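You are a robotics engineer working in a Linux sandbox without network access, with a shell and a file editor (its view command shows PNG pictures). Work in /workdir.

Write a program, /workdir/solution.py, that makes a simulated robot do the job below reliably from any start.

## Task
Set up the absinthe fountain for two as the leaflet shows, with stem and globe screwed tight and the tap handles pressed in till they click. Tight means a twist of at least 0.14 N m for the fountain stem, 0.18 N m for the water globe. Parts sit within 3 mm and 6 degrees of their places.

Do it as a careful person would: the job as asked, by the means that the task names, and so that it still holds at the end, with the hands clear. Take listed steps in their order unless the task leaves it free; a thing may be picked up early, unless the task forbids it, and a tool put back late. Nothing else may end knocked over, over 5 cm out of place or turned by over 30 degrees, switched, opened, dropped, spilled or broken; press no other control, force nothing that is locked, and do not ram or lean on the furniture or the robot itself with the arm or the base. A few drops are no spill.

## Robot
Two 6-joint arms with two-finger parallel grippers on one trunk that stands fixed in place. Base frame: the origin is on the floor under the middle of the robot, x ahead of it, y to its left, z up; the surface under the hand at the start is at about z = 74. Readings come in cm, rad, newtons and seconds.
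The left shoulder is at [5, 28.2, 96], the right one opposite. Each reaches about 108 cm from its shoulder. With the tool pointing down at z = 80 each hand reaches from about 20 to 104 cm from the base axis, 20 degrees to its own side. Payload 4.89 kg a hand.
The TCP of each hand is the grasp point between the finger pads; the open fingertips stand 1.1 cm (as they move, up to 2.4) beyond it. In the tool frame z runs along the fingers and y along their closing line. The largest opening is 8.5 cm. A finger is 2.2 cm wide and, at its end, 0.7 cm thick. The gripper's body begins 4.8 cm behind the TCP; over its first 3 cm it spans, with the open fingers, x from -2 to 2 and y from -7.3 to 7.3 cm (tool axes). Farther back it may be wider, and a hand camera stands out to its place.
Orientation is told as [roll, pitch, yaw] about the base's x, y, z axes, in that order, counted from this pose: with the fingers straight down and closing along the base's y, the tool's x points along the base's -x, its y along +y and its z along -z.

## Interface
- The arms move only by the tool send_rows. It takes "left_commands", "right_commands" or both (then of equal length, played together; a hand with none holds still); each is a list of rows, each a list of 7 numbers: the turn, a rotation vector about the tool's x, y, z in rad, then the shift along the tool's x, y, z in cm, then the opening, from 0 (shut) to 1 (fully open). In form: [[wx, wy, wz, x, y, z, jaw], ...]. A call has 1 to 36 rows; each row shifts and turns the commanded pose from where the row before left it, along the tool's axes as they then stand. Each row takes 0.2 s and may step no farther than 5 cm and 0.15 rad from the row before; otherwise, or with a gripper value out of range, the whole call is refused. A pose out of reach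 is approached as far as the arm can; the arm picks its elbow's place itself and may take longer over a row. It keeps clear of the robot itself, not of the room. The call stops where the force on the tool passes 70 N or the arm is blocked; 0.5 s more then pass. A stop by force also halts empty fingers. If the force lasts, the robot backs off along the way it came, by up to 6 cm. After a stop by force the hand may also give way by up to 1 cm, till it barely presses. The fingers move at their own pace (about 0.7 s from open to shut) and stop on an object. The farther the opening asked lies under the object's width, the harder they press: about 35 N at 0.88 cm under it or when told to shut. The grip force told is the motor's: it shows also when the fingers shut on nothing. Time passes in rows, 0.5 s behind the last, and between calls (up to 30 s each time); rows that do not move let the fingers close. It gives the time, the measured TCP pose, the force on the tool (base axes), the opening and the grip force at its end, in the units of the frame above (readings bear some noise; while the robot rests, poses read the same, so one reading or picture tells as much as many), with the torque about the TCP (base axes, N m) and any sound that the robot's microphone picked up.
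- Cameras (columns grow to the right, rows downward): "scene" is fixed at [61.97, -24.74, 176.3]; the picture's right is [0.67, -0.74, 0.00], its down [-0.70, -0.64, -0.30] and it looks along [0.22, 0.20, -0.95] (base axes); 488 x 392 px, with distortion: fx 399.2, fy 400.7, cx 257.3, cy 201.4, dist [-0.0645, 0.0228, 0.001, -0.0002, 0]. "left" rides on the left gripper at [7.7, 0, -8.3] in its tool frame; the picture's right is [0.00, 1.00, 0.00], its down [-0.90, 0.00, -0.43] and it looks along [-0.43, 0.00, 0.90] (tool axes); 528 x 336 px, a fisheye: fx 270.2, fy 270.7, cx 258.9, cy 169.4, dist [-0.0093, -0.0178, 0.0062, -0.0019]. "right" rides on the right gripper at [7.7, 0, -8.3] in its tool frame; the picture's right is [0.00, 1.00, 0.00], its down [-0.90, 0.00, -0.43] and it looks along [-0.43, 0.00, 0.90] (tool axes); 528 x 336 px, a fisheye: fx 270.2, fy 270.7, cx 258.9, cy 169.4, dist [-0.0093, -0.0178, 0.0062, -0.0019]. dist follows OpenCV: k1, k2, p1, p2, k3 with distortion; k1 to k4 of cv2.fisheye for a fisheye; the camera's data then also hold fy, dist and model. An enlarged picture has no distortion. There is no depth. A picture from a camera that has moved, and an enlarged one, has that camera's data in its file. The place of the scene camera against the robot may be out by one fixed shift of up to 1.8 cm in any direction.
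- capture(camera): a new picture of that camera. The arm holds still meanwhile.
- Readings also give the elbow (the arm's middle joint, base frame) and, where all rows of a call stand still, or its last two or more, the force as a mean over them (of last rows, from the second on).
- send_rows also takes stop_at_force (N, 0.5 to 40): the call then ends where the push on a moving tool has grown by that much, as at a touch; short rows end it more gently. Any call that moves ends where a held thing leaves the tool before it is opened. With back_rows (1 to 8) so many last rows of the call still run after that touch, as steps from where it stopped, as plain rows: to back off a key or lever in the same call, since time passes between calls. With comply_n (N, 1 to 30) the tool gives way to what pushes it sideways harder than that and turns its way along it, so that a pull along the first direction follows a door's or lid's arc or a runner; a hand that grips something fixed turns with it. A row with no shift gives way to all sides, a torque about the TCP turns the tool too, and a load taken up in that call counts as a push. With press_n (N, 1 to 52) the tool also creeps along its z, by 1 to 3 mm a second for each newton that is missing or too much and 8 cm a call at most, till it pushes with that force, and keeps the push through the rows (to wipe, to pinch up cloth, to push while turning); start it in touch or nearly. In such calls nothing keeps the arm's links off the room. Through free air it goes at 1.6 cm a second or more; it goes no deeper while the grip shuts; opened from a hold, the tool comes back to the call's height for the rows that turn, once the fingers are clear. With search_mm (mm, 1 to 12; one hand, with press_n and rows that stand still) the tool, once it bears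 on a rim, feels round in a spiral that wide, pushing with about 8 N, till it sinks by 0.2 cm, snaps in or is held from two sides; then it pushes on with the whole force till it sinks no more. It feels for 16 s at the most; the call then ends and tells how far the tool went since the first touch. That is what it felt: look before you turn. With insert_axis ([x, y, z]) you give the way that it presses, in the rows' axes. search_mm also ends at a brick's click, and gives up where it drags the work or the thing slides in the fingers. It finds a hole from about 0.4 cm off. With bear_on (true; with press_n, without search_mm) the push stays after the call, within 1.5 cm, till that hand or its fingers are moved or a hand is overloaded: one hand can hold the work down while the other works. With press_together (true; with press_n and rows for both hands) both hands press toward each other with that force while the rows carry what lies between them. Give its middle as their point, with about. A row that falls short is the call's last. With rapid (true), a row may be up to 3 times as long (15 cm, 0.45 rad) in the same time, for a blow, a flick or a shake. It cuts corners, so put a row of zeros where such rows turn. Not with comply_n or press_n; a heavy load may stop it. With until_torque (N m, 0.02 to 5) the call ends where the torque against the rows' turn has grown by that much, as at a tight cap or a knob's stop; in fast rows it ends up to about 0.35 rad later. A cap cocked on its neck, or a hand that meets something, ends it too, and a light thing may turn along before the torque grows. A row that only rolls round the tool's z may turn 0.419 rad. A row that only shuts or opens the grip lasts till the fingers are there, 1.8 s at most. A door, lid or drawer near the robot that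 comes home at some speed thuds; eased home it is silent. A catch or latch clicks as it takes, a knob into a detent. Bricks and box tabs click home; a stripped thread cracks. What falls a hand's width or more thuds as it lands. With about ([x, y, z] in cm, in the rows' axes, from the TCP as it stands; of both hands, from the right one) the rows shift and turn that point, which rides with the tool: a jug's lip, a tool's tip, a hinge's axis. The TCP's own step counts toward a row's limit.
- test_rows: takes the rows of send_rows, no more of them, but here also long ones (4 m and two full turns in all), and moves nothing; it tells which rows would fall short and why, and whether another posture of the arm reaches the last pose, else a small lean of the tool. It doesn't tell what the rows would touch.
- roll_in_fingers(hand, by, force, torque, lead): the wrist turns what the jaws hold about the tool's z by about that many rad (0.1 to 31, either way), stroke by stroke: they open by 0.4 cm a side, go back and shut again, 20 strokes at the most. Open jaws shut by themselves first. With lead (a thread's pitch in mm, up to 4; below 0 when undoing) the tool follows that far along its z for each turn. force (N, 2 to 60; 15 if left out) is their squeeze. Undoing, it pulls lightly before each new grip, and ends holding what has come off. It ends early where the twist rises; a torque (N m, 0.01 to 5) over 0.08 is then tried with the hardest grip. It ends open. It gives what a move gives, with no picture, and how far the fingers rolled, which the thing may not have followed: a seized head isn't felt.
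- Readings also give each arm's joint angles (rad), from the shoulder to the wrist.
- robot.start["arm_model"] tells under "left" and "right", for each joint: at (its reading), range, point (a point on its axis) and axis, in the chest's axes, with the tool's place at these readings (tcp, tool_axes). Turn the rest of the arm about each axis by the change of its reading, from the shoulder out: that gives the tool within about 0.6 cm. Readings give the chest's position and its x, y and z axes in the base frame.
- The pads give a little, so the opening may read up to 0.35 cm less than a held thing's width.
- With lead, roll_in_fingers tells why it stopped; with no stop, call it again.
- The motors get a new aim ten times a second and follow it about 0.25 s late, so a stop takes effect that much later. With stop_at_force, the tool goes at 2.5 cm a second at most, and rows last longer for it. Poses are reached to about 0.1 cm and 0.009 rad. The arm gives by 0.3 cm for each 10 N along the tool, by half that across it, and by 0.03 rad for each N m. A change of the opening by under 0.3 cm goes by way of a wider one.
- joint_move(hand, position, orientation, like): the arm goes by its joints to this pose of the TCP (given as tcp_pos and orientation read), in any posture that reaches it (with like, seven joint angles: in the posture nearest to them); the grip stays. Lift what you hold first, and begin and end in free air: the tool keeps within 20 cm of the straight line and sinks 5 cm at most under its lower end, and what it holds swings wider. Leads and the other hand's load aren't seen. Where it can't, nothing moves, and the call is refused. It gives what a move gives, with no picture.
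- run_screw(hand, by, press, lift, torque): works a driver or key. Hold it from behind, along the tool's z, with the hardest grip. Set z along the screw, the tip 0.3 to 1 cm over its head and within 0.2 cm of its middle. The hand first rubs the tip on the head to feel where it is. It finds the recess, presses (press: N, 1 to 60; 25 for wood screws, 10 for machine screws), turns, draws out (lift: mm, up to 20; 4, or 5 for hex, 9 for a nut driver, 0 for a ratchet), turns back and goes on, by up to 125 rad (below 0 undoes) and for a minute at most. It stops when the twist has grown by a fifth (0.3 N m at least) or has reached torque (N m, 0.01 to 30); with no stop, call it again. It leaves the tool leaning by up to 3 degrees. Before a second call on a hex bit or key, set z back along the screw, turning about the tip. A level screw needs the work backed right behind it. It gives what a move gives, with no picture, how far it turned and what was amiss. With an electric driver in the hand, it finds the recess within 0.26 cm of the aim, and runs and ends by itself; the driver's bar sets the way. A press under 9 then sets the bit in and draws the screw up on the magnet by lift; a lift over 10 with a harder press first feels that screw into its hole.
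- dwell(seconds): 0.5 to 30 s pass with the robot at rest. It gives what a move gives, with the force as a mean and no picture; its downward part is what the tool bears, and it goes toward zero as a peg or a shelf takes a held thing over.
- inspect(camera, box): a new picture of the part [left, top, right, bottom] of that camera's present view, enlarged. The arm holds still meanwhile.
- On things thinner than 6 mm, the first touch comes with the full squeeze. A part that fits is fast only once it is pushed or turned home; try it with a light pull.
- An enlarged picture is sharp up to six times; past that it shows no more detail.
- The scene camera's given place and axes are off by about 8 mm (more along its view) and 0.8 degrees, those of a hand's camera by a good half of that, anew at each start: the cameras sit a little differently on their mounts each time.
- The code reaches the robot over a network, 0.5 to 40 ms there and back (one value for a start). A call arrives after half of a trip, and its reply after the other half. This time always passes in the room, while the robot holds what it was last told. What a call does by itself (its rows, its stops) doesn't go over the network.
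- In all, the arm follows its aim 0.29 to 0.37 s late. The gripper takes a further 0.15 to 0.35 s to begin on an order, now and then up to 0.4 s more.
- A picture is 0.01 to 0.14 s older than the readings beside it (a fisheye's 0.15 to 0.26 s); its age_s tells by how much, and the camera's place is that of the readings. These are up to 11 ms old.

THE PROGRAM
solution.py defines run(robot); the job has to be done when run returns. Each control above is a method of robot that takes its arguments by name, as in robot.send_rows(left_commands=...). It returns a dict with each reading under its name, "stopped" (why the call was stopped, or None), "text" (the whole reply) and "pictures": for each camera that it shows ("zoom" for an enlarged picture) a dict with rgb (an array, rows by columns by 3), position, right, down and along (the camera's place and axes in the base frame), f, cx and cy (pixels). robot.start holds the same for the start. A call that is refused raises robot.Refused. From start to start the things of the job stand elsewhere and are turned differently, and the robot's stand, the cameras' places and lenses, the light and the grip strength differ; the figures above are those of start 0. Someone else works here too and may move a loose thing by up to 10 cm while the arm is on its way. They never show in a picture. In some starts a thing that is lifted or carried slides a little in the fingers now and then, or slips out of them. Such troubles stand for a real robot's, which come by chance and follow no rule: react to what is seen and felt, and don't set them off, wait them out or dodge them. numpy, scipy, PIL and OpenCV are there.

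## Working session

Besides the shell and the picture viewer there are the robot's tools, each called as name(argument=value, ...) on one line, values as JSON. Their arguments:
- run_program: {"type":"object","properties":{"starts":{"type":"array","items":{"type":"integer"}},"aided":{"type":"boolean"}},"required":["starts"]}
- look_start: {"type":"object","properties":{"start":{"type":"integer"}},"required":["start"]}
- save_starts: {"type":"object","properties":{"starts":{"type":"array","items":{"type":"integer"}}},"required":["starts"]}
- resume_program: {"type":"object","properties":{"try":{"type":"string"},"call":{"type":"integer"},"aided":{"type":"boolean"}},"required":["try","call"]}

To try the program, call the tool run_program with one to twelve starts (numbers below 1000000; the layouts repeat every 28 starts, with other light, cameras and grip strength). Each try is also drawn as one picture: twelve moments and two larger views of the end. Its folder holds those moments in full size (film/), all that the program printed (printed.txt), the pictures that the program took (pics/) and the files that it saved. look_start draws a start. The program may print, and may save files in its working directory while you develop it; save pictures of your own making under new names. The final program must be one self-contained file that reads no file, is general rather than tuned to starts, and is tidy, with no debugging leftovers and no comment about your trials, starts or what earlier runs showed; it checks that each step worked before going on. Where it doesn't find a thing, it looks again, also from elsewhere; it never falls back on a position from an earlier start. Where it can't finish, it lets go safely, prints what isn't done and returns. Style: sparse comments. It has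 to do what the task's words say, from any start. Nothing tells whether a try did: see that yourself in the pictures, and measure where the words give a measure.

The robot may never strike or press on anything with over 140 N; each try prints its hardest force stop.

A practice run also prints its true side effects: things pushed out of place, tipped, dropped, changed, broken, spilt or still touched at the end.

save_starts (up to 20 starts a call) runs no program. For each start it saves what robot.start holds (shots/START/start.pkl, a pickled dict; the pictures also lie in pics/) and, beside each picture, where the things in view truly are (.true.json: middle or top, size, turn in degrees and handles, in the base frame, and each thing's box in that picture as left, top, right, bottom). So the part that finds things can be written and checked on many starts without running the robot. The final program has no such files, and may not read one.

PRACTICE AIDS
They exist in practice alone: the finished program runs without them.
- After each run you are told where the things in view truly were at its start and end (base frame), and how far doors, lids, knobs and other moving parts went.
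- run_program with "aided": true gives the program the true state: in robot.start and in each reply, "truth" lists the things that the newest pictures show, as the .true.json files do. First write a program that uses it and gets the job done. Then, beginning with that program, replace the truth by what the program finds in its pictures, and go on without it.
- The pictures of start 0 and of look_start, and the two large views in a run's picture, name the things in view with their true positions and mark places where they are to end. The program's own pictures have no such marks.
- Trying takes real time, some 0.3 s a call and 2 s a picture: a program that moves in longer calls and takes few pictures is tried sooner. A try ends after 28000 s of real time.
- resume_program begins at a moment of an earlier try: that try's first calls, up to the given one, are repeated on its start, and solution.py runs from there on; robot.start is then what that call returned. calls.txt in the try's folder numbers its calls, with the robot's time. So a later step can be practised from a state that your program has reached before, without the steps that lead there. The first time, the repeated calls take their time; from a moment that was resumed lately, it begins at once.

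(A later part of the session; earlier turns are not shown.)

```bash
cd /workdir; cat src/g_vision.py src/h_survey.py
```

```text
# ---------------------------------------------------------------- finding things and measuring their poses

def find_table(views):
    origin, side = vec(-30, -120), 240
    grid = np.dstack([*(np.indices((side, side)) + origin[:, None, None]), np.full((side, side), TABLE_Z)])
    blue, seen = np.zeros((2, side, side))
    for view in views:
        at, shows = view.pixels(view.project(grid))
        shows &= (grid - view.T[:3, 3]) @ view.T[:3, 2] > 5
        seen += shows
        blue += shows & view.layer(table_blue).ravel()[at]
    votes = np.where(blue > 0.3 * seen, 1, -0.3 * (seen > 0)).astype(np.float32)
    best = -np.inf, None
    for yaw in np.radians(np.arange(-130, 50)):
        R, c = rot_z(yaw)[:2, :2], vec(side, side) / 2
        M = np.c_[R[::-1, ::-1], c - R[::-1, ::-1] @ c]
        upright = cv2.warpAffine(votes, M, (side, side), flags=cv2.INTER_LINEAR | cv2.WARP_INVERSE_MAP)
        score = cv2.GaussianBlur(cv2.blur(upright, tuple(int(n) + 1 for n in TABLE_SIZE[::-1])), (0, 0), 1)
        if score.max() > best[0]:
            p = R @ (np.unravel_index(score.argmax(), score.shape) - c) + c + origin
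            best = score.max(), pose((*p, TABLE_Z), rot_z(yaw))
    return best[1] if best[0] > 0.35 else None


def resting(shape, tilt=(0, 0, 0), z=TABLE_Z):
    """The shape tilted and set down at height z, with its middle over the origin."""
    R = rot(tilt)
    return pose((*-(R @ shape.middle)[:2], z - (shape.skin @ R[2]).min()), R)


def sketch(shape, key):
    if key not in shape.sketches:
        azimuth, rise = key % 24 * math.pi / 12, (key // 24 - 5.5) * math.pi / 12
        P, D = shape.edges(shape.middle + 45 * (math.cos(rise) * heading(azimuth) + math.sin(rise) * UP))
        P, D = (P, D) if len(P) else (shape.middle[None], UP[None])
        pick = np.linspace(0, len(P) - 1, 56).astype(int)
        shape.sketches[key] = np.stack([P[pick], P[pick] + 0.1 * D[pick]]).reshape(-1, 3).astype(np.float32)
    return shape.sketches[key]


def edge_score(views, shape, R, p, slop):
    """How well the pictures' edges agree with the shape at each of many poses."""
    total, count = np.zeros(len(p)), np.full(len(p), 30.0)
    for view in views:
        eye = np.einsum("nji,nj->ni", R, view.T[:3, 3] - p) - shape.middle
        rise = np.clip(np.arcsin(unit(eye)[:, 2]) * 12 / math.pi + 6, 0, 11).astype(int)
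        keys, which = np.unique(np.round(np.arctan2(eye[:, 1], eye[:, 0]) * 12 / math.pi).astype(int) % 24 + 24 * rise,
                                return_inverse=True)
        sketches = np.array([sketch(shape, k) for k in keys])
        maps = view.layer(edge_maps, int(np.clip(round(slop * view.scale(p.mean(0))), 1, 12)))
        for k in range(0, len(p), 1500):
            part, C = slice(k, k + 1500), view.T[:3, :3]
            Q = sketches[which[part]] @ (R[part].transpose(0, 2, 1) @ C) + ((p[part] - view.T[:3, 3]) @ C)[:, None]
            uv, ahead = np.split(view.lens(Q), 2, 1)
            at, shows = view.pixels(uv)
            across = np.round(np.arctan2((uv - ahead)[..., 0], (ahead - uv)[..., 1]) * 8 / math.pi).astype(int) % 8
            total[part] += (maps[at, across] * shows).sum(1)
            count[part] += shows.sum(1)
    return total / count / 70


def covered(views, P, slop):
    """Whether hardly any picture shows bare table through the points."""
    through, seen = np.zeros((2, len(P)), int)
    for view in views:
        at, shows = view.pixels(view.project(P))
        through += shows & view.layer(bare_table, 1 + int(slop * view.scale(P.mean(0))))[at]
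        seen += shows
    return through <= 0.15 * seen


def well_seen(world, views, P):
    """Whether some picture shows the points steeply enough and with the table behind them."""
    seen = np.zeros(len(P), bool)
    for view in views:
        eye = view.T[:3, 3]
        behind = eye + (P - eye) * (eye[2] - TABLE_Z) / np.maximum(eye[2] - P[:, 2:], 0.1)
        seen |= view.pixels(view.project(P))[1] & (world.from_rim(behind) > 1.5) & (unit(eye - P)[:, 2] > 0.55)
    return seen


def set_off(views, thing):
    """How much of what shows round the thing is table."""
    blue, seen = 0, 1
    for view in views:
        mask = view.mask([thing])
        around = (grown(mask, 5) > grown(mask, 2)) & (view.hidden > 250)
        blue, seen = blue + view.layer(table_blue)[around].sum(), seen + around.sum()
    return blue / seen


def candidates(world, views, kind, rest, cells, step, count, yaws=None):
    """The likeliest poses of a shape that rests over one of the cells, with their scores."""
    shape = SHAPES[kind]
    skin = apply(rest, shape.skin)
    upright = abs(rest[2, 2]) > 0.999
    reach = np.hypot(skin[:, 0], skin[:, 1]).max()
    if yaws is None:
        span = 2 * math.pi / (max(shape.turns, 1) if upright else 1)
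        yaws = [0.0] if upright and not shape.turns else np.arange(0, span, min(1.2 * step / reach, 0.4))
    outer = skin[spread(skin, 12)]
    probes, slop = (apply(rest, shape.core), 0.8 + step / 2) if shape.core else (outer, 0.4 * step)
    anchors = cells + UP * min(apply(rest, shape.middle)[2], skin[:, 2].min() + 2.5)
    cells = cells[covered(views, anchors, 1.5 if shape.core else step) & well_seen(world, views, anchors)]
    turns = np.array([rot_z(a) for a in yaws])
    cell, turn = (a.ravel() for a in np.indices((len(cells), len(yaws))))
    misses = np.zeros(len(cell))
    for k, point in enumerate(probes):
        if len(cell):
            misses = misses + ~covered(views, cells[cell] + (turns @ point)[turn], slop)
            keep = misses <= 0.15 * k + 0.5
            cell, turn, misses = cell[keep], turn[keep], misses[keep]
    for point in [*outer, apply(rest, shape.middle)]:
        if len(cell):
            P = cells[cell] + (turns @ point)[turn]
            keep = world.distance(P, np.full(len(P), 0.1), floor=False) > -0.1 - step / 2
            keep &= world.from_rim(P) > (-0.4 if world.one("base") else -3)
            cell, turn = cell[keep], turn[keep]
    if not len(cell):
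        return []
    p, R = cells[cell], turns[turn]
    origin, R = p + R @ rest[:3, 3], R @ rest[:3, :3]
    score = edge_score(views, shape, R, origin, 0.6 * step)
    found = []
    while len(found) < count and score.max() > 0.1:
        k = score.argmax()
        found.append((score[k], pose(origin[k], R[k])))
        alike = np.einsum("nij,ij->n", R, R[k]) > (1 if shape.turns < 2 and len(yaws) > 1 else -9)
        score[(np.linalg.norm(p - p[k], axis=1) < 0.4 * reach + 2 * step) & alike] = 0
    return found


def spread(P, count):
    """The numbers of some points that lie far apart."""
    chosen, far = [], np.linalg.norm(P - P.mean(0), axis=1)
    for _ in range(count):
        chosen.append(far.argmax())
        gap = np.linalg.norm(P - P[chosen[-1]], axis=1)
        far = np.minimum(far, gap) if len(chosen) > 1 else gap
    return chosen


def table_cells(world, step, centre=None, reach=0.0):
    """A grid over the part of the table that is not behind the leaflet."""
    P = apply(world.table, np.mgrid[-35:35:step, -53:53:step, 0:1].reshape(3, -1).T) * [1, 1, 0]
    keep = world.from_rim(P) > 0.5
    if centre is not None:
        keep &= np.linalg.norm(P[:, :2] - centre[:2], axis=1) < reach
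    for leaflet in world.all("leaflet"):
        Q = apply(inv(leaflet.T), P)
        keep &= (Q[:, 1] < -0.5) | (np.abs(Q[:, 0]) > 22 + 0.15 * Q[:, 1])
    return P[keep]


def outline(world, view, thing):
    """The thing's edge points that this picture shows, in the thing's frame."""
    eye = view.T[:3, 3]
    step = max(0.5 * thing.shape.step, 3 / view.scale(thing.middle()))
    P, D = thing.shape.edges(apply(inv(thing.T), eye), step)
    W = apply(thing.T, P)
    shows = view.pixels(view.project(W), np.linalg.norm(W - eye, axis=1))[1] & ((W - eye) @ view.T[:3, 2] > 1)
    P, D, W = P[shows], D[shows], W[shows]
    way = unit(eye - thing.middle())
    for blocker in world.things:
        ahead = (blocker.middle() - thing.middle()) @ way
        aside = norm(blocker.middle() - thing.middle() - max(ahead, 0) * way)
        if blocker is not thing and aside < blocker.shape.radius + thing.shape.radius and len(W):
            ways = np.arange(max(0.25, ahead - blocker.shape.radius - thing.shape.radius),
                             ahead + blocker.shape.radius + thing.shape.radius, 0.25 + 0.03 * blocker.shape.radius)
            probes = (W[:, None] + unit(eye - W)[:, None] * ways[:, None]).reshape(-1, 3)
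            shows = (blocker.distance(probes, 0.05).reshape(len(W), -1) > 0).all(1)
            P, D, W = P[shows], D[shows], W[shows]
    return P, D


def match_edges(view, P, D, width):
    """For edge points: the way to the picture's edge in cm, how sure that is, and its gradient by the point."""
    Q = (P - view.T[:3, 3]) @ view.T[:3, :3]
    uv = view.lens(Q)
    J = np.stack([view.lens(Q + 0.01 * e) - uv for e in np.eye(3)], -1) / 0.01
    t = np.einsum("nij,nj->ni", J, D @ view.T[:3, :3])
    scale = view.scale(P.mean(0))
    facing = np.linalg.norm(t, axis=1) > 0.15 * scale
    t = unit(t + 1e-9)
    n = t[:, ::-1] * [1, -1]
    sigma = max(width * scale, 1.0)
    blur = 0.8 * 2 ** int(np.clip(math.log2(sigma / 2.2), 0, 3))
    half = math.ceil(2.5 * sigma / blur) + 2
    offsets, sides = np.arange(-half, half + 1) * blur, vec(-2, 0, 2) * blur
    at = uv[:, None, None] + t[:, None, None] * sides[:, None, None] + n[:, None, None] * offsets[:, None]
    at = at.reshape(len(P), -1, 2).astype(np.float32)
    L = cv2.remap(view.layer(smooth, blur), at, None, cv2.INTER_LINEAR, borderMode=cv2.BORDER_REPLICATE)
    L = L.reshape(len(P), 3, -1, 3) / LEVELS
    across = np.linalg.norm((L[:, :, 2:] - L[:, :, :-2]).mean(1), axis=-1) / 3.46
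    lengthwise = np.linalg.norm(L[:, 2, 1:-1] - L[:, 0, 1:-1], axis=-1) / 6.93
    a, b, c = across[:, :-2], across[:, 1:-1], across[:, 2:]
    d = offsets[2:-2] + blur * 0.5 * (a - c) / np.minimum(a - 2 * b + c, -1e-6)
    clear = np.maximum(b - 1.5 * lengthwise[:, 1:-1] - 0.006, 0) * ((b >= a) & (b >= c))
    clear = clear / (clear + 0.025)
    k = np.arange(len(P)), (clear * np.exp(-0.5 * np.minimum((d / sigma) ** 2, 50))).argmax(1)
    sure = clear[k] * facing * view.pixels(uv, np.linalg.norm(Q, axis=1))[1]
    return np.where(sure > 0, d[k], 0) / scale, sure, np.einsum("ni,nij->nj", n, J) / scale, Q, sigma / scale


def narrowing(widest, finest=0.035):
    return [*np.geomspace(widest, finest, 2 + int(2.2 * math.log(widest / finest))), finest]


def edge_terms(view, thing, edges, width):
    """Weighted misses of a thing's edges, with their gradients by the camera's and the thing's small moves."""
    P = apply(thing.T, edges[0])
    miss, sure, g, Q, width = match_edges(view, P, edges[1] @ thing.T[:3, :3].T, width)
    noise = math.hypot(0.6 * width, 0.0015 * norm(thing.middle() - view.T[:3, 3]))
    weight = np.sqrt(sure / (1 + (miss / (1.2 * width)) ** 2) * min(1, 30 / len(P)))[:, None] / noise
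    support = (sure * np.exp(-0.5 * (miss / (1.5 * width)) ** 2)).sum()
    return weight[:, 0] * miss, -weight * np.c_[g, np.cross(Q, g)], weight * (g @ view.T[:3, :3].T), P, support


def fit(world, views, thing, freedom, widest, frame=None):
    """Moves the thing onto its edges. freedom: how far it may shift and turn along and about the frame's axes.
    Returns the share of its edges that the pictures bear out."""
    frame = pose(thing.middle()) if frame is None else frame
    start, x, share = thing.T, np.zeros(6), 0.0
    for k, width in enumerate(narrowing(widest)):
        if k in (0, 3):
            seen = [(view, edges) for view in views for edges in [outline(world, view, thing)] if len(edges[0]) > 5]
        A = np.diag(1 / np.square(freedom))
        b, support, count = -A @ x, 0.0, 10
        for view, edges in seen:
            miss, _, g, P, borne = edge_terms(view, thing, edges, width)
            J = np.c_[g @ frame[:3, :3], np.cross(P - frame[:3, 3], g) @ frame[:3, :3]]
            A, b, support, count = A + J.T @ J, b + J.T @ miss, support + borne, count + len(P)
        x, share = x + np.linalg.solve(A, b), support / count
        thing.T = frame @ pose(x[:3], rot(x[3:])) @ inv(frame) @ start
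    return share


def measure(world, views, thing, freedom, frame=None, widest=0.3):
    """Like fit, but where the match is poor it also starts from poses round the expected one."""
    frame = pose(thing.middle()) if frame is None else frame
    strides = np.where(freedom > [0.25] * 3 + [0.1] * 3, [2 * widest] * 3 + [0.2] * 3, 0)
    if thing.shape.turns == 0 and tilt_of(inv(frame) @ thing.T) < 0.2:
        strides[5] = 0
    axes = np.diag(strides)[strides > 0]
    diagonals = [a + sign * b for a, b in itertools.combinations(axes[:2], 2) for sign in (1, -1)]
    start, best = thing.T, (-1.0, 0.0, thing.T)
    for x in [np.zeros(6), *[sign * x for x in [*axes, *diagonals] for sign in (1, -1)]]:
        thing.T = frame @ pose(x[:3], rot(x[3:])) @ inv(frame) @ start
        share = fit(world, views, thing, freedom, widest, frame)
        best = max(best, (share - 0.02 * x.any(), share, thing.T), key=lambda result: result[0])
        if share > PLAIN:
            break
    thing.T = best[2] if best[1] > FAINT else start
    return best[1]


FAINT, PLAIN = 0.23, 0.5
FLAT = vec(3, 3, 0.02, 0.002, 0.002, 0.5)


def calibrate(world, views, things, widest):
    """Fits the hand cameras' mounts, the scene camera's pose and the things' places to each other."""
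    cameras = sorted({view.camera for view in views})
    spans = [vec(1.5, 1.5, 1.5, 0.02, 0.02, 0.02) if c == "scene" else vec(0.6, 0.6, 0.8, 0.012, 0.012, 0.012)
             for c in cameras]
    freedom = np.concatenate(spans + [FLAT] * len(things))
    x, starts = np.zeros(len(freedom)), [thing.T for thing in things]
    for k, view in enumerate(next(v for v in views if v.camera == c) for c in cameras):
        D = inv(view.told) @ view.T if view.tool is None else inv(MOUNT) @ world.arms[view.camera].mount
        x[6 * k:6 * k + 6] = *D[:3, 3], *rotvec(D[:3, :3])
    for k, width in enumerate(np.repeat(narrowing(widest), 2)):
        if k in (0, 6):
            seen = [(view, j, edges) for view in views for j, thing in enumerate(things)
                    for edges in [outline(world, view, thing)] if len(edges[0]) > 5]
        A = np.diag(1 / freedom ** 2)
        b = -A @ x
        for view, j, edges in seen:
            miss, by_camera, g, P, _ = edge_terms(view, things[j], edges, width)
            J = np.c_[by_camera, g, np.cross(P - things[j].T[:3, 3], g)]
            columns = np.r_[6 * cameras.index(view.camera) + np.arange(6), 6 * (len(cameras) + j) + np.arange(6)]
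            A[np.ix_(columns, columns)] += J.T @ J
            b[columns] += J.T @ miss
        x = x + np.linalg.solve(A, b)
        moves = [pose(part[:3], rot(part[3:])) for part in x.reshape(-1, 6)]
        for view in views:
            D = moves[cameras.index(view.camera)]
            if view.tool is None:
                view.T = view.told @ D
            else:
                world.arms[view.camera].mount = MOUNT @ D
                view.T = view.tool @ MOUNT @ D
        for thing, T, D in zip(things, starts, moves[len(cameras):]):
            thing.T = pose(T[:3, 3] + D[:3, 3], D[:3, :3] @ T[:3, :3])


# ---------------------------------------------------------------- looking round

RAISED = TABLE_Z + 1.2
STANDS = (0, TABLE_Z)
# The grid step for a search; the tilts (degrees) and heights at which a thing is laid out; those it may fall into.
RESTS = {
    "board": (1, [STANDS], []),
    "drying block": (0.7, [STANDS], []),
    "basket": (0.5, [STANDS], [(82, TABLE_Z)]),
    "lid": (0.5, [STANDS], [(127, TABLE_Z)]),
    "stem": (0.5, [(0, RAISED), STANDS], [(90, TABLE_Z)]),
    "glass": (0.5, [STANDS], [(88, TABLE_Z)]),
    "spoon": (0.6, [(0, RAISED)], [STANDS]),
    "spoon rest": (0.7, [STANDS], []),
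    "bar": (0.5, [STANDS], []),
    "globe": (1, [STANDS, (0, RAISED), (54, TABLE_Z), (71, TABLE_Z)], []),
    "sugar": (0.4, [STANDS], []),
    "handle": (0.4, [STANDS], [(106, TABLE_Z), (78, TABLE_Z)]),
}
PAIRS = ("glass", "spoon", "sugar", "handle")
FURNITURE = ("board", "drying block", "spoon rest")
LYING = vec(3, 3, 0.15, 0.1, 0.1, 0.5)


def home(hand):
    return pose((41, 23.5 * side_of(hand), 124), tool_axes(-0.42 * side_of(hand), 0.45))


def go_home(rig, hands=HANDS):
    away = [hand for hand in hands if norm(rig.arms[hand].T[:3, 3] - home(hand)[:3, 3]) > 1]
    away.sort(key=lambda hand: rig.arms[hand].T[0, 3])
    for hand in [hand for hand in away if not rig.reach(hand, home(hand), rig.world)]:
        rig.travel(hand, home(hand))


def vantage(rig, world, hand, target, ranges, dip, eyes=(), skip=()):
    """Takes a hand to where its camera looks down at a point by about dip, and from another side than the eyes."""
    poses, q = world.viewpoints(hand, target, ranges, skip, range(-8, 90, 12))
    sight = target - (poses @ MOUNT)[:, :3, 3]
    far = np.linalg.norm(sight, axis=1)
    cost = far / 30 + 2 * np.abs(sight[:, 2] / far + math.sin(dip)) + 0.3 * np.abs(q - rig.arms[hand].joints()).max(1)
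    if len(eyes) and len(poses):
        cost -= 2.5 * np.linalg.norm(np.cross(unit(sight)[:, None], unit(target - eyes)), axis=-1).min(1)
    return any(rig.reach(hand, poses[k], world.but(arms_apart=1.5)) for k in np.argsort(cost)[:12:3])


def freedom_of(thing):
    return FLAT if tilt_of(thing.T) < 0.2 else LYING


def find(world, views, kind, step, rests, count, centre=None, reach=0.0, yaws=None):
    """Likely things of a kind with how well they match, the best first."""
    shape, cells = SHAPES[kind], table_cells(world, step, centre, reach)
    views = [view.without([t for t in world.things if t.kind not in ("base", "board")]) for view in views]
    rough = [c for tilt, z in rests
             for c in candidates(world, views, kind, resting(shape, (rad(tilt), 0, 0), z), cells, step, count, yaws)]
    found = []
    for score, T in sorted(rough, key=lambda c: -c[0])[:count + len(rests) - 1]:
        thing = Thing(kind, T)
        share = fit(world, views, thing, freedom_of(thing), 0.6 * step)
        thing.info = share, score, set_off(views, thing)
        found.append((0.65 * share + 0.35 * score, thing))
    return sorted(found, key=lambda f: -f[0])


def sweep(rig, x, y):
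    """Both hands go to mirrored places high over the table and take a picture."""
    rig.follow({hand: between(arm.aim, pose((x, y * side_of(hand), 111), TOOL_DOWN), 3.5, 0.1)
                for hand, arm in rig.arms.items()}, still=3)
    return [rig.capture(hand) for hand in HANDS]


def lay_out(rig, views):
    """Finds the table, the leaflet and the base."""
    world = rig.world
    world.things, world.table = [], find_table(views + [rig.capture("scene")])
    if world.table is None:
        return False
    yaws = yaw_of(world.table) + np.radians(np.arange(-125, -54, 5))
    for kind, step, turns in (("leaflet", 2, yaws), ("base", 1.2, None)):
        world.things += [thing for score, thing in find(world, views, kind, step, [STANDS], 2, yaws=turns)[:1]
                         if score > FAINT]
    return len(world.things) == 2


def calibrate_on_base(rig, views):
    """Both cameras look at the base from several sides. Returns their wide pictures."""
    world, base = rig.world.but(floor=TABLE_Z + 20), rig.world.one("base")
    calibrate(world, views, [base], 0.8)
    wide, close = [], []
    for hand in HANDS:
        poses, q = world.viewpoints(hand, base.middle(), (30, 35, 40), [base], rolls=(-50, 0, 50))
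        order = np.argsort(np.abs(q - rig.arms[hand].joints()).max(1))
        order = order[np.abs(q[order, 5]) < 2]
        poses, q = poses[order], q[order]
        if not len(poses):
            raise Trouble(f"the {hand} hand cannot get near the base")
        for n, k in enumerate(sorted(spread(poses[:, :3, :3].reshape(-1, 9), 4), key=lambda k: q[k, 5])):
            if rig.reach(hand, poses[k], world):
                close.append(rig.zoom(hand, base.skin()))
                if n in (0, 3):
                    wide.append(rig.capture(hand))
        if not rig.reach(hand, home(hand), world):
            raise Trouble(f"there is no free way for the {hand} arm")
    for view in views:
        view.layers.clear()
    calibrate(world, views + wide + close, [base], 0.6)
    return wide


def list_parts(world, views):
    table = Thing("table", world.table)
    if fit(world, views, table, FLAT, 2.0) > FAINT:
        world.table = table.T
    for kind, (step, rests, _) in RESTS.items():
        wanted = 2 if kind in PAIRS else 1
        for score, thing in find(world, views, kind, step, rests, wanted + 2):
            alone = all(twin.distance(thing.skin(), 0.3).min() > 0.25 for twin in world.all(kind))
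            if len(world.all(kind)) < wanted and alone and score > FAINT:
                world.things.append(thing)
        if kind not in FURNITURE:
            world.missing += [(kind, None)] * (wanted - len(world.all(kind)))


def survey(rig):
    world = rig.world
    rig.follow({hand: between(arm.aim, pose((*arm.T[:2, 3], 111), TOOL_DOWN), 3, 0.1)
                for hand, arm in rig.arms.items()}, still=0)
    views = sweep(rig, 64, 15) + sweep(rig, 84, 24) + sweep(rig, 44, 22)
    if not lay_out(rig, views):
        views += sweep(rig, 54, 30) + sweep(rig, 74, 14) + sweep(rig, 44, 26)
        if not lay_out(rig, views):
            raise Trouble("the table with the base and the leaflet was not found")
    list_parts(world, views + calibrate_on_base(rig, views))


def search(rig, kind, last):
    """Looks for a thing round where it was last seen, then all over the table."""
    step, rests, fallen = RESTS[kind]
    world = rig.world.but(floor=TABLE_Z + SHAPES[kind].box[1, 2] + 1.5)
    areas = list(apply(world.table, [(x, y, 0) for x in (-17, 17) for y in (0, 32, -32)]))
    if last is not None:
        areas = [vec(*last[:2], TABLE_Z), *sorted(areas, key=lambda area: norm(area - last))]
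    for centre in areas:
        views, hands = [], sorted(HANDS, key=lambda hand: norm(arm_foot(hand) - centre))
        for hand in hands:
            for _ in range(2):
                if vantage(rig, world, hand, centre, (34, 42, 54), 1.2, np.array([view.T[:3, 3] for view in views])):
                    views.append(rig.capture(hand))
            rig.reach(hand, home(hand), world)
        for _, thing in find(world, views, kind, step, rests + fallen, 2, centre, 24)[:3] if views else ():
            if confirm(rig, world, hands, thing):
                rig.world.things.append(thing)
                return
    raise Trouble(f"the {kind} was not found")


def confirm(rig, world, hands, thing):
    for hand in hands:
        if vantage(rig, world, hand, thing.middle(), (24, 32, 42), 0.8):
            share = measure(world, [rig.zoom(hand, thing.skin())], thing, freedom_of(thing))
            rig.reach(hand, home(hand), world)
            return share > 1.25 * FAINT
    return False


def carry_along(world, before):
    """The parts on the base have moved as it has."""
    base = world.one("base")
    for thing in world.standing():
        if thing.placed:
            thing.T = base.T @ inv(before) @ thing.T


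def check_base(rig):
    """Follows the base where the work, or somebody else, has shifted it."""
    world, base = rig.world, rig.world.one("base")
    views, before, skin = [rig.zoom(hand, base.skin()) for hand in HANDS], base.T, base.skin()
    share = measure(world, views, base, FLAT, widest=0.5)
    if share < 1.5 * FAINT:
        others = world.but(things=[t for t in world.things if t is not base and not t.placed])
        wide = [rig.capture(hand) for hand in HANDS]
        for _, found in find(others, wide, "base", 1.2, [STANDS], 2, base.middle(), 14):
            if (better := fit(world.but(things=[t for t in world.things if t is not base]), views, found, FLAT, 0.5)) > share:
                share, base.T = better, found.T
    if np.abs(base.skin() - skin).max() < 0.2:
        base.T = before
    carry_along(world, before)
```

```bash
cd /workdir; cat src/i_plan.py src/j_hands.py
```

```text
# ---------------------------------------------------------------- choosing grips

class Hold:
    """Where the pads take a thing: the contact's place and width, and how far past it the pads end."""

    def __init__(self, z, width, reach, x=0.0, azimuths=(0,), pitches=(0, 12, *range(22, 87, 8)), squeeze=1.0,
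                 play=1.0, liked=35, merit=0.0, from_below=False):
        self.point, self.width = vec(x, 0, z), width
        self.shut, self.open = max(width - squeeze, 0), min(width + 2 * play, FULL_OPENING)
        tip = fingertip(width)
        pad = np.mgrid[-1.1:1.1:23j, 0:0:1j, tip - 3.75:tip:76j].reshape(3, -1).T
        self.grips = []
        for azimuth, pitch, roll in itertools.product(azimuths, pitches, (0, math.pi)):
            R = tool_axes(rad(azimuth), rad(pitch), roll)
            height = pad @ R[2] * (-1 if from_below else 1)
            contact = pad[np.abs(height - height.min() - reach) < 0.05].mean(0)
            self.grips.append((self, pose(self.point - R @ contact, R), merit - 0.02 * abs(pitch - liked)))


HOLDS = {
    "stem": [Hold(13.2, 2.3, 1.6, play=1.3)],
    "bar": [Hold(1.25, 3.6, 1.0, azimuths=range(-36, 37, 18), play=0.8)],
    "handle": [Hold(3.1, 0.6, 0.85, play=0.9, liked=25, merit=0.5), Hold(3.1, 2.54, 0.85, azimuths=(90,), play=0.7)],
    "globe": [Hold(12.6, 5.8, 1.0, pitches=range(14, 105, 8), play=1.35),
              Hold(0.85, 3.2, 0.9, pitches=range(94, 150, 9), from_below=True, liked=110, merit=-3)],
    "basket": [Hold(3.5, 5.8, 0.75, squeeze=0.6, liked=20)],
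    "lid": [Hold(3.15, 1.8, 0.95, squeeze=0.7, play=0.8, liked=25)],
    "glass": [Hold(10.2, 5.7, 1.3, squeeze=0.6, play=1.4, liked=50)],
    "spoon": [Hold(0.1, 0.95, 0.8, x=2.4, azimuths=(0, 180), play=0.7, merit=0.3),
              Hold(0.1, 3.4, 0.8, x=-6.3, play=0.6)],
    "sugar": [Hold(0.95, 1.6, 0.7, squeeze=0.4, play=0.7)],
}
# Heights over a part's place: where it starts to enter, and where it is let go.
ENTRY = {"stem": HUB_STUD, "bar": STEM_STUD, "handle": PIN, "globe": STEM_STUD - BAR_Z, "basket": BASKET_DEPTH,
         "lid": LID_PLUG}
RELEASE = {"basket": 0.45, "spoon": 0.08, "sugar": 0.08}
LIFT, HOVER = 2.5, 1.5
TWIST = {"stem": 0.14, "globe": 0.18}
TURN = math.pi / 12


def alike(T, shape):
    """The poses in which the shape looks as it does at T."""
    count = shape.turns or 24
    return np.array([T @ pose(R=rot_z(2 * math.pi * k / count)) for k in range(count)])


def aligned(T, reference, shape):
    """Of the poses that look like T, the one nearest the reference."""
    a = yaw_of(inv(T) @ reference)
    return T @ pose(R=rot_z(a - wrap(a, 2 * math.pi / shape.turns) if shape.turns else a))


def room_along(world, hand, poses, ways, opening, near, skip=()):
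    """The slack at five points of straight ways that start at the poses; negative where the arm cannot follow."""
    T = np.repeat(poses[:, None], 5, 1)
    T[..., :3, 3] += np.reshape(ways, (-1, 1, 3)) * vec(0, 0.15, 0.35, 0.6, 1)[:, None]
    q = joints_for(hand, T).reshape(len(poses), 5, 6)
    free = (joint_room(q).min(1) > 0.08) & (np.abs(np.diff(q, axis=1)).max((1, 2)) < 0.5)
    room = np.full((len(poses), 5), -99.0)
    for k in np.array_split(np.flatnonzero(free), 1 + free.sum() // 60) if free.any() else ():
        room[k] = world.slack(hand, q[k].reshape(-1, 6), opening, skip, near=near).reshape(-1, 5)
    return room


def ways_out(world, hand, tools, opening, near):
    """For tool poses at a thing: the best way to draw the open fingers off it, and the slack on that way."""
    back, each = -tools[:, :3, 2], np.arange(len(tools))
    ways = 7 * unit([back, back + UP, back * [1, 1, 0] + 0.25 * UP])
    rooms = np.array([room_along(world, hand, tools, way, opening, near) for way in ways])
    best = (rooms[..., 1:].min(-1) + vec(0.1, 0, 0)[:, None]).argmax(0)
    return ways[best, each], rooms[best, each].min(-1)


class Stances:
    """For each hand, grip and like pose of a thing: how good the arm's stance is, and its way out."""

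    def __init__(self, world, thing, T, rise, turned_too=True):
        self.grips = [grip for hold in HOLDS[thing.kind] for grip in hold.grips]
        self.merits = np.array([[merit] for _, _, merit in self.grips])
        self.poses, self.rise = alike(T, thing.shape) if turned_too else T[None], rise
        self.tools = np.array([self.poses @ G for _, G, _ in self.grips])
        self.score = np.full((2, *self.tools.shape[:2]), -np.inf)
        self.way_out = np.zeros((*self.score.shape, 3))
        actual, thing.T = thing.T, T
        near = world.touching(thing)
        for (h, hand), hold in itertools.product(enumerate(HANDS), HOLDS[thing.kind]):
            q = joints_for(hand, self.tools).reshape(*self.tools.shape[:2], 6)
            g, k = np.nonzero((joint_room(q) > 0.12) & np.array([[grip[0] is hold] for grip in self.grips]))
            held = room_along(world, hand, self.tools[g, k], rise * UP, hold.width, near, [thing]).min(1)
            g, k, held = g[held > 0.4], k[held > 0.4], held[held > 0.4]
            self.way_out[h, g, k], room = ways_out(world, hand, self.tools[g, k], hold.open, near)
            room = np.minimum(held, room)
            ease = np.minimum(room, 2) + 2 * np.minimum(joint_room(q[g, k]), 0.55)
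            self.score[h, g, k] = np.where(room > 0.4, ease, -np.inf)
        thing.T = actual

    def any(self):
        return np.isfinite(self.score).any()

    def arcs(self):
        """For a round thing: over how many turns, clockwise from each, the grip stays good."""
        good = np.isfinite(self.score)
        return np.cumprod([np.roll(good, n, -1) for n in range(1, 10)], 0).sum(0) * good

    def worth(self, twisting):
        worth = self.score + self.merits
        return np.where((self.arcs() >= 3) & (self.merits > -2), worth + 0.45 * self.arcs(), -np.inf) if twisting else worth

    def rule_out(self, h, g, k):
        """Drops a stance and those close to it."""
        self.score[h, np.einsum("gkij,ij->gk", self.tools[..., :3, :3], self.tools[g, k, :3, :3]) > 2.8] = -np.inf


class Plan:
    """One grip (the thing's pose in the tool frame) from the thing's pose at the start to a goal."""

    def __init__(self, thing, start, end, h, g, j, k):
        self.thing, self.hand, self.hold, self.grip = thing, HANDS[h], start.grips[g][0], inv(start.grips[g][1])
        self.start, self.goal, self.arc = start.poses[j], end.poses[k], end.arcs()[h, g, k] * TURN
        self.way_in, self.final = start.way_out[h, g, j], False


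def best_plan(world, thing, start, end, whim, twisting=False):
    """The best grip that suits both ends and has free ways. whim: how much chance may add to a grip's worth."""
    luck = whim * np.random.default_rng(round(100 * whim)).normal(size=(*start.score.shape[:2], 1))
    for _ in range(8):
        total = end.worth(twisting) + luck + (0 if end is start else start.score.max(-1, keepdims=True))
        if not np.isfinite(total.max()):
            break
        h, g, k = np.unravel_index(total.argmax(), total.shape)
        j = k if end is start else start.score[h, g].argmax()
        plan = Plan(thing, start, end, h, g, j, k)
        hand, grasp = plan.hand, start.tools[g, j]
        if world.route(hand, world.arms[hand].T, shifted(grasp, plan.way_in), plan.hold.open) is None:
            start.rule_out(h, g, j)
        elif end is not start and world.route(hand, shifted(grasp, LIFT * UP), shifted(end.tools[g, k], end.rise * UP),
                                              plan.hold.width, apply(plan.grip, thing.shape.skin), [thing]) is None:
            end.rule_out(h, g, k)
        else:
            return plan
    return None


def free_spots(world, thing, count):
    """Places on the table with room round them, between the arms and near the thing."""
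    cells = table_cells(world, 3) + TABLE_Z * UP
    others = [t for t in world.standing() if t is not thing]
    gap = world.distance(cells + UP, np.full(len(cells), 15.0), others, floor=False)
    gap = np.minimum(gap, world.from_rim(cells)) - np.ptp(thing.shape.box[:, 0]) / 2
    merit = np.minimum(gap, 6) - 0.08 * np.linalg.norm(cells[:, :2] - (62, 0), axis=1)
    merit = np.where(gap > 1.5, merit - 0.03 * np.linalg.norm(cells - thing.middle(), axis=1), -np.inf)
    for _ in range(count):
        if np.isfinite(merit.max()):
            spot = cells[merit.argmax()]
            merit[np.linalg.norm(cells - spot, axis=1) < 13] = -np.inf
            yield spot


def plan_aside(world, thing, start, onward, whim, later):
    """A grip that stands the thing on a free spot, from which one of the onward grips can take it later."""
    for spot in free_spots(world, thing, 4) if start.any() else ():
        for first in range(0, 24 // len(start.poses), 2):
            T = pose(spot, rot_z(first * TURN))
            if np.isfinite(Stances(later, thing, T, LIFT).score + onward).any():
                plan = best_plan(world, thing, start, Stances(world, thing, T, LIFT), whim)
                if plan is not None:
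                    return plan
    return None


def plan_nearer(world, thing, start, whim):
    """A grip that lays a lying thing down as it is, but on a free spot and with its top toward a hand."""
    for spot, lean, hand in itertools.product(free_spots(world, thing, 4), (math.pi, 2.2, -2.2, 1.4, -1.4), HANDS):
        way = spot - arm_foot(hand)
        turn = math.atan2(way[1], way[0]) + lean - math.atan2(thing.T[1, 2], thing.T[0, 2])
        T = shifted(turned(thing.T, turn * UP, thing.middle()), (spot - thing.middle()) * [1, 1, 0])
        if np.isfinite(start.score[HANDS.index(hand)]).any():
            plan = best_plan(world, thing, start, Stances(world, thing, T, LIFT), whim)
            if plan is not None:
                return plan
    return None


def plan_move(world, thing, goal, whim=0.0):
    """A grip that takes the thing to its goal, or else to a spot from which another grip does."""
    twisting = thing.kind in TWIST
    start = Stances(world, thing, thing.T, LIFT)
    end = Stances(world, thing, shifted(goal, RELEASE.get(thing.kind, 0) * UP), ENTRY.get(thing.kind, 0) + HOVER)
    plan = best_plan(world, thing, start, end, whim, twisting)
    if plan is not None:
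        plan.final = True
    elif start.any() and np.isfinite(end.worth(twisting)).any():
        plan = plan_aside(world, thing, start, end.worth(twisting).max(-1, keepdims=True), whim, world)
        if plan is None and tilt_of(thing.T) > 0.3:
            plan = plan_nearer(world, thing, start, whim)
    return plan


def plan_again(world, thing, whim):
    """A grip on a part that sits on its place."""
    stances = Stances(world, thing, thing.T, 0.0)
    return best_plan(world, thing, stances, stances, whim, thing.kind in TWIST)


# ---------------------------------------------------------------- taking, placing and fastening

IN_FINGERS = vec(0.4, 0.06, 0.4, 0.025, 0.12, 0.025)
IN_PLACE = vec(0.3, 0.3, 0.06, 0.004, 0.004, 0.02)
GIVE = 0.015
LEAD = 0.125 / (2 * math.pi)
# How far over its place a part may stop and yet have entered.
ENTERED = {"stem": 0.88, "bar": 0.35, "handle": 1.1, "globe": 0.8, "basket": 1.2, "lid": 0.3}
PECKS = [0 * UP] + [r * heading(a + 2 * r) for r in (0.1, 0.2) for a in np.arange(5) * 0.8 * math.pi]


def take(rig, plan):
    world, hand, thing = rig.world, plan.hand, plan.thing
    arm = rig.arms[hand]
    arm.opening, arm.plan = plan.hold.open, plan
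    planned = plan.start @ inv(plan.grip)
    rig.travel(hand, shifted(planned, plan.way_in))
    if measure(world, [rig.zoom(hand, thing.skin())], thing, freedom_of(thing)) < FAINT:
        raise Lost(thing, "is no longer where it was seen")
    plan.start = aligned(thing.T, plan.start, thing.shape)
    grasp = plan.start @ inv(plan.grip)
    if norm(grasp[:3, 3] - planned[:3, 3]) > 1:
        raise Trouble(f"the {thing.kind} has been shifted")
    if rig.line(hand, shifted(grasp, 0.05 * plan.way_in), 0.5, stop_at_force=4):
        rig.line(hand, shifted(grasp, plan.way_in))
        raise Trouble(f"the fingers met something on their way to the {thing.kind}")
    rig.settle(hand, apply(plan.grip, plan.hold.point), apply(plan.start, plan.hold.point), 0.09)
    close_on(rig, plan)


def close_on(rig, plan):
    arm, thing, hold = rig.arms[plan.hand], plan.thing, plan.hold
    rig.jaws(plan.hand, hold.shut)
    if not max(hold.shut + 0.14, hold.width - 0.45) < arm.width < hold.width + 0.35:
        let_go(rig, plan)
        raise Trouble(f"the {thing.kind} was not between the fingers as planned")
    grip = inv(arm.T) @ aligned(thing.T, arm.T @ plan.grip, thing.shape)
    arm.load, arm.grip = thing, shifted(grip, vec(0, -apply(grip, hold.point)[1], 0))


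def let_go(rig, plan):
    world, hand = rig.world, plan.hand
    arm = rig.arms[hand]
    arm.load = None
    rig.jaws(hand, plan.hold.open)
    way = ways_out(world, hand, arm.T[None], arm.opening, world.touching(plan.thing))[0][0]
    if rig.shift(hand, way, 0.5, stop_at_force=2.5):
        rig.jaws(hand, min(arm.opening + 1, FULL_OPENING))
        rig.shift(hand, way + 2 * UP, 0.5, stop_at_force=5)


def lift(rig, plan):
    if rig.shift(plan.hand, LIFT * UP, 0.4, stop_at_force=12):
        raise Trouble(f"the {plan.thing.kind} does not come away")


def watch(rig, hand, target, skip):
    """Takes a hand to where its camera sees a point from the side of the other hand's camera."""
    eye = (rig.arms[other(hand)].T @ MOUNT)[None, :3, 3]
    return any(vantage(rig, rig.world.but(arms_apart=apart), hand, target, (24, 32, 42, 54, 68), 0.35, eye, skip)
               for apart in (7, 3))


def close_ups(rig, thing, support):
    near = [] if support is None else support.skin()
    near = [p for p in near if norm(p - thing.middle()) < thing.shape.radius + 7]
    return [rig.zoom(hand, np.vstack([thing.skin(), *near])) for hand in HANDS]


def measure_support(world, views, support):
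    before = support.T
    share = measure(world, views, support, IN_PLACE, widest=0.2)
    if support.kind == "base":
        carry_along(world, before)
    if share < FAINT:
        raise Lost(support, "is no longer at its place")


def measure_load(rig, hand, support):
    """Finds how the held thing sits in the fingers, and where the thing under it stands."""
    arm = rig.arms[hand]
    views = close_ups(rig, arm.load, support)
    if measure(rig.world, views, arm.load, IN_FINGERS, arm.T) < FAINT:
        raise Trouble(f"the {arm.load.kind} does not show as it should in the fingers")
    arm.grip = inv(arm.T) @ arm.load.T
    if support is not None:
        measure_support(rig.world, views, support)


def hold_over(rig, hand, goal, height):
    arm = rig.arms[hand]
    thing = arm.load
    T = shifted(aligned(goal, thing.T, thing.shape), height * UP)
    if rig.line(hand, shifted(T @ inv(arm.grip), arm.aim[:3, 3] - arm.T[:3, 3]), 0.5, stop_at_force=5):
        raise Trouble(f"the {thing.kind} met something over its place")
    point = 0 * UP if thing.kind in ENTRY else thing.shape.middle
    rig.settle(hand, apply(arm.grip, point), apply(T, point), 0.05)


def height_over(thing, goal):
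    return thing.middle()[2] - apply(goal, thing.shape.middle)[2]


def lower(rig, hand, depth, force):
    count, aim = max(1, math.ceil(depth / 0.09)), rig.arms[hand].aim
    return rig.follow({hand: [shifted(aim, -UP * depth * k / count) for k in range(1, count + 1)]}, stop_at_force=force)


def give(arm, push=None):
    """The shift that relieves the hand of sideways force and, if asked, leaves it pushing down with that force."""
    excess, z = arm.force * [1, 1, 0] if push is None else arm.force - push * UP, arm.T[:3, 2]
    return 0.8 * GIVE * (excess + (excess @ z) * z)


def bed(rig, hand, goal):
    """Lowers the held part till it bears on something or hangs where it is let go; returns its height over goal."""
    arm = rig.arms[hand]
    thing, left = arm.load, np.inf
    floor = RELEASE.get(thing.kind, -0.3)
    for _ in range(6):
        stopped = lower(rig, hand, height_over(thing, goal) - floor, 3)
        before, left = left, height_over(thing, goal)
        if not stopped or before - left < 0.08 or left < max(floor, 0) + 0.12:
            break
        rig.follow({hand: [shifted(arm.aim, give(arm) + 0.05 * UP)]})
    return left


def put(rig, plan, place):
    hand, thing, support = plan.hand, plan.thing, place.on.thing
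    entry = ENTRY.get(thing.kind, 0)
    goal = aligned(place.goal(), plan.goal, thing.shape)
    rig.travel(hand, shifted(goal @ inv(plan.grip), (entry + HOVER + RELEASE.get(thing.kind, 0)) * UP))
    watch(rig, other(hand), goal[:3, 3] + (entry + 1) * UP, [support])
    measure_load(rig, hand, support)
    hold_over(rig, hand, place.goal(), entry + 0.6)
    for n, peck in enumerate(PECKS if entry else PECKS[:1]):
        if n in (0, 1, 6):
            measure_load(rig, hand, support)
        hold_over(rig, hand, shifted(place.goal(), peck), entry + 0.35)
        left = bed(rig, hand, place.goal())
        if left < ENTERED.get(thing.kind, 0.35):
            return
        rig.shift(hand, (entry + 0.45 - min(left, entry + 0.2)) * UP, 0.3)
    raise Trouble(f"the {thing.kind} does not go down onto its place")


def set_down(rig, plan, goal):
    hand, thing = plan.hand, plan.thing
    arm = rig.arms[hand]
    if norm(arm.T[:2, 3] - (goal @ inv(plan.grip))[:2, 3]) > 1 or height_over(thing, goal) > 1:
        go_home(rig, [other(hand)])
        rig.travel(hand, shifted(goal @ inv(plan.grip), LIFT * UP))
        watch(rig, other(hand), thing.middle(), [])
        if measure(rig.world, close_ups(rig, thing, None), thing, IN_FINGERS, arm.T) > FAINT:
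            arm.grip = inv(arm.T) @ thing.T
        hold_over(rig, hand, goal, 1.4)
    lower(rig, hand, height_over(thing, goal) + 0.4, 2.5)
    let_go(rig, plan)


def twist_on(rig, hand, axis):
    """The torque about an upright axis that the hand meets, in N m."""
    arm, readings = rig.arms[hand], []
    for _ in range(3):
        rig.follow({hand: []})
        readings.append(arm.torque[2] + np.cross(arm.T[:3, 3] - axis, arm.force)[2] / 100)
    return np.mean(readings)


def tighten(rig, plan, axis):
    """Turns on by small steps, bearing down so that the base stays; returns whether the part is tight."""
    arm, wanted, twists = rig.arms[plan.hand], TWIST[plan.thing.kind], []
    for _ in range(9):
        rig.follow({plan.hand: [turned(shifted(arm.aim, give(arm, 6)), -0.035 * UP, axis)]})
        twists.append(twist_on(rig, plan.hand, axis))
        if twists[-1] > 1.6 * wanted or max(twists[-2:]) < 0.4 * wanted:
            break
    return twists[-1] > 1.6 * wanted or np.mean(twists[-4:]) > 1.25 * wanted


def screw(rig, plan, goal):
    """Turns the part clockwise, stroke by stroke, following its thread down."""
    hand, thing = plan.hand, plan.thing
    arm = rig.arms[hand]
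    axis, first, sink = apply(thing.T, plan.hold.point), arm.aim, max(height_over(thing, goal), 0)
    angles = plan.arc * eased(plan.arc, 0.1, 0.04)
    for _ in range(math.ceil(50 / plan.arc)):
        way = [shifted(turned(first, -a * UP, axis), -min(LEAD * a, sink) * UP) for a in angles]
        stopped = rig.follow({hand: way}, until_torque=0.11)
        turn = yaw_of(first @ inv(arm.aim))
        if stopped and turn < plan.arc - 0.25 and tighten(rig, plan, axis):
            return
        first, sink = shifted(first, -min(LEAD * turn, sink) * UP), max(sink - LEAD * turn, 0)
        turn, arm.load = yaw_of(first @ inv(arm.aim)), None
        rig.jaws(hand, plan.hold.open)
        rig.follow({hand: [turned(first, (s - 1) * turn * UP, axis) for s in eased(turn, 0.14, 0.05)]})
        close_on(rig, plan)
    raise Trouble(f"the {thing.kind} does not get tight")


def press(rig, plan, goal, clicks):
    """Pushes the handle down, harder by degrees, till it clicks."""
    arm = rig.arms[plan.hand]
    for _ in range(24):
        if rig.clicks > clicks or arm.force[2] > 42 or height_over(plan.thing, goal) + 2 * GIVE * arm.force[2] < -0.6:
            break
        rig.follow({plan.hand: [shifted(arm.aim, give(arm, arm.force[2] + 6))]}, still=3)
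    for _ in range(3):
        if arm.force[2] > 3:
            rig.follow({plan.hand: [shifted(arm.aim, give(arm, 0))]})
    if rig.clicks == clicks:
        raise Trouble("the handle did not click")
```

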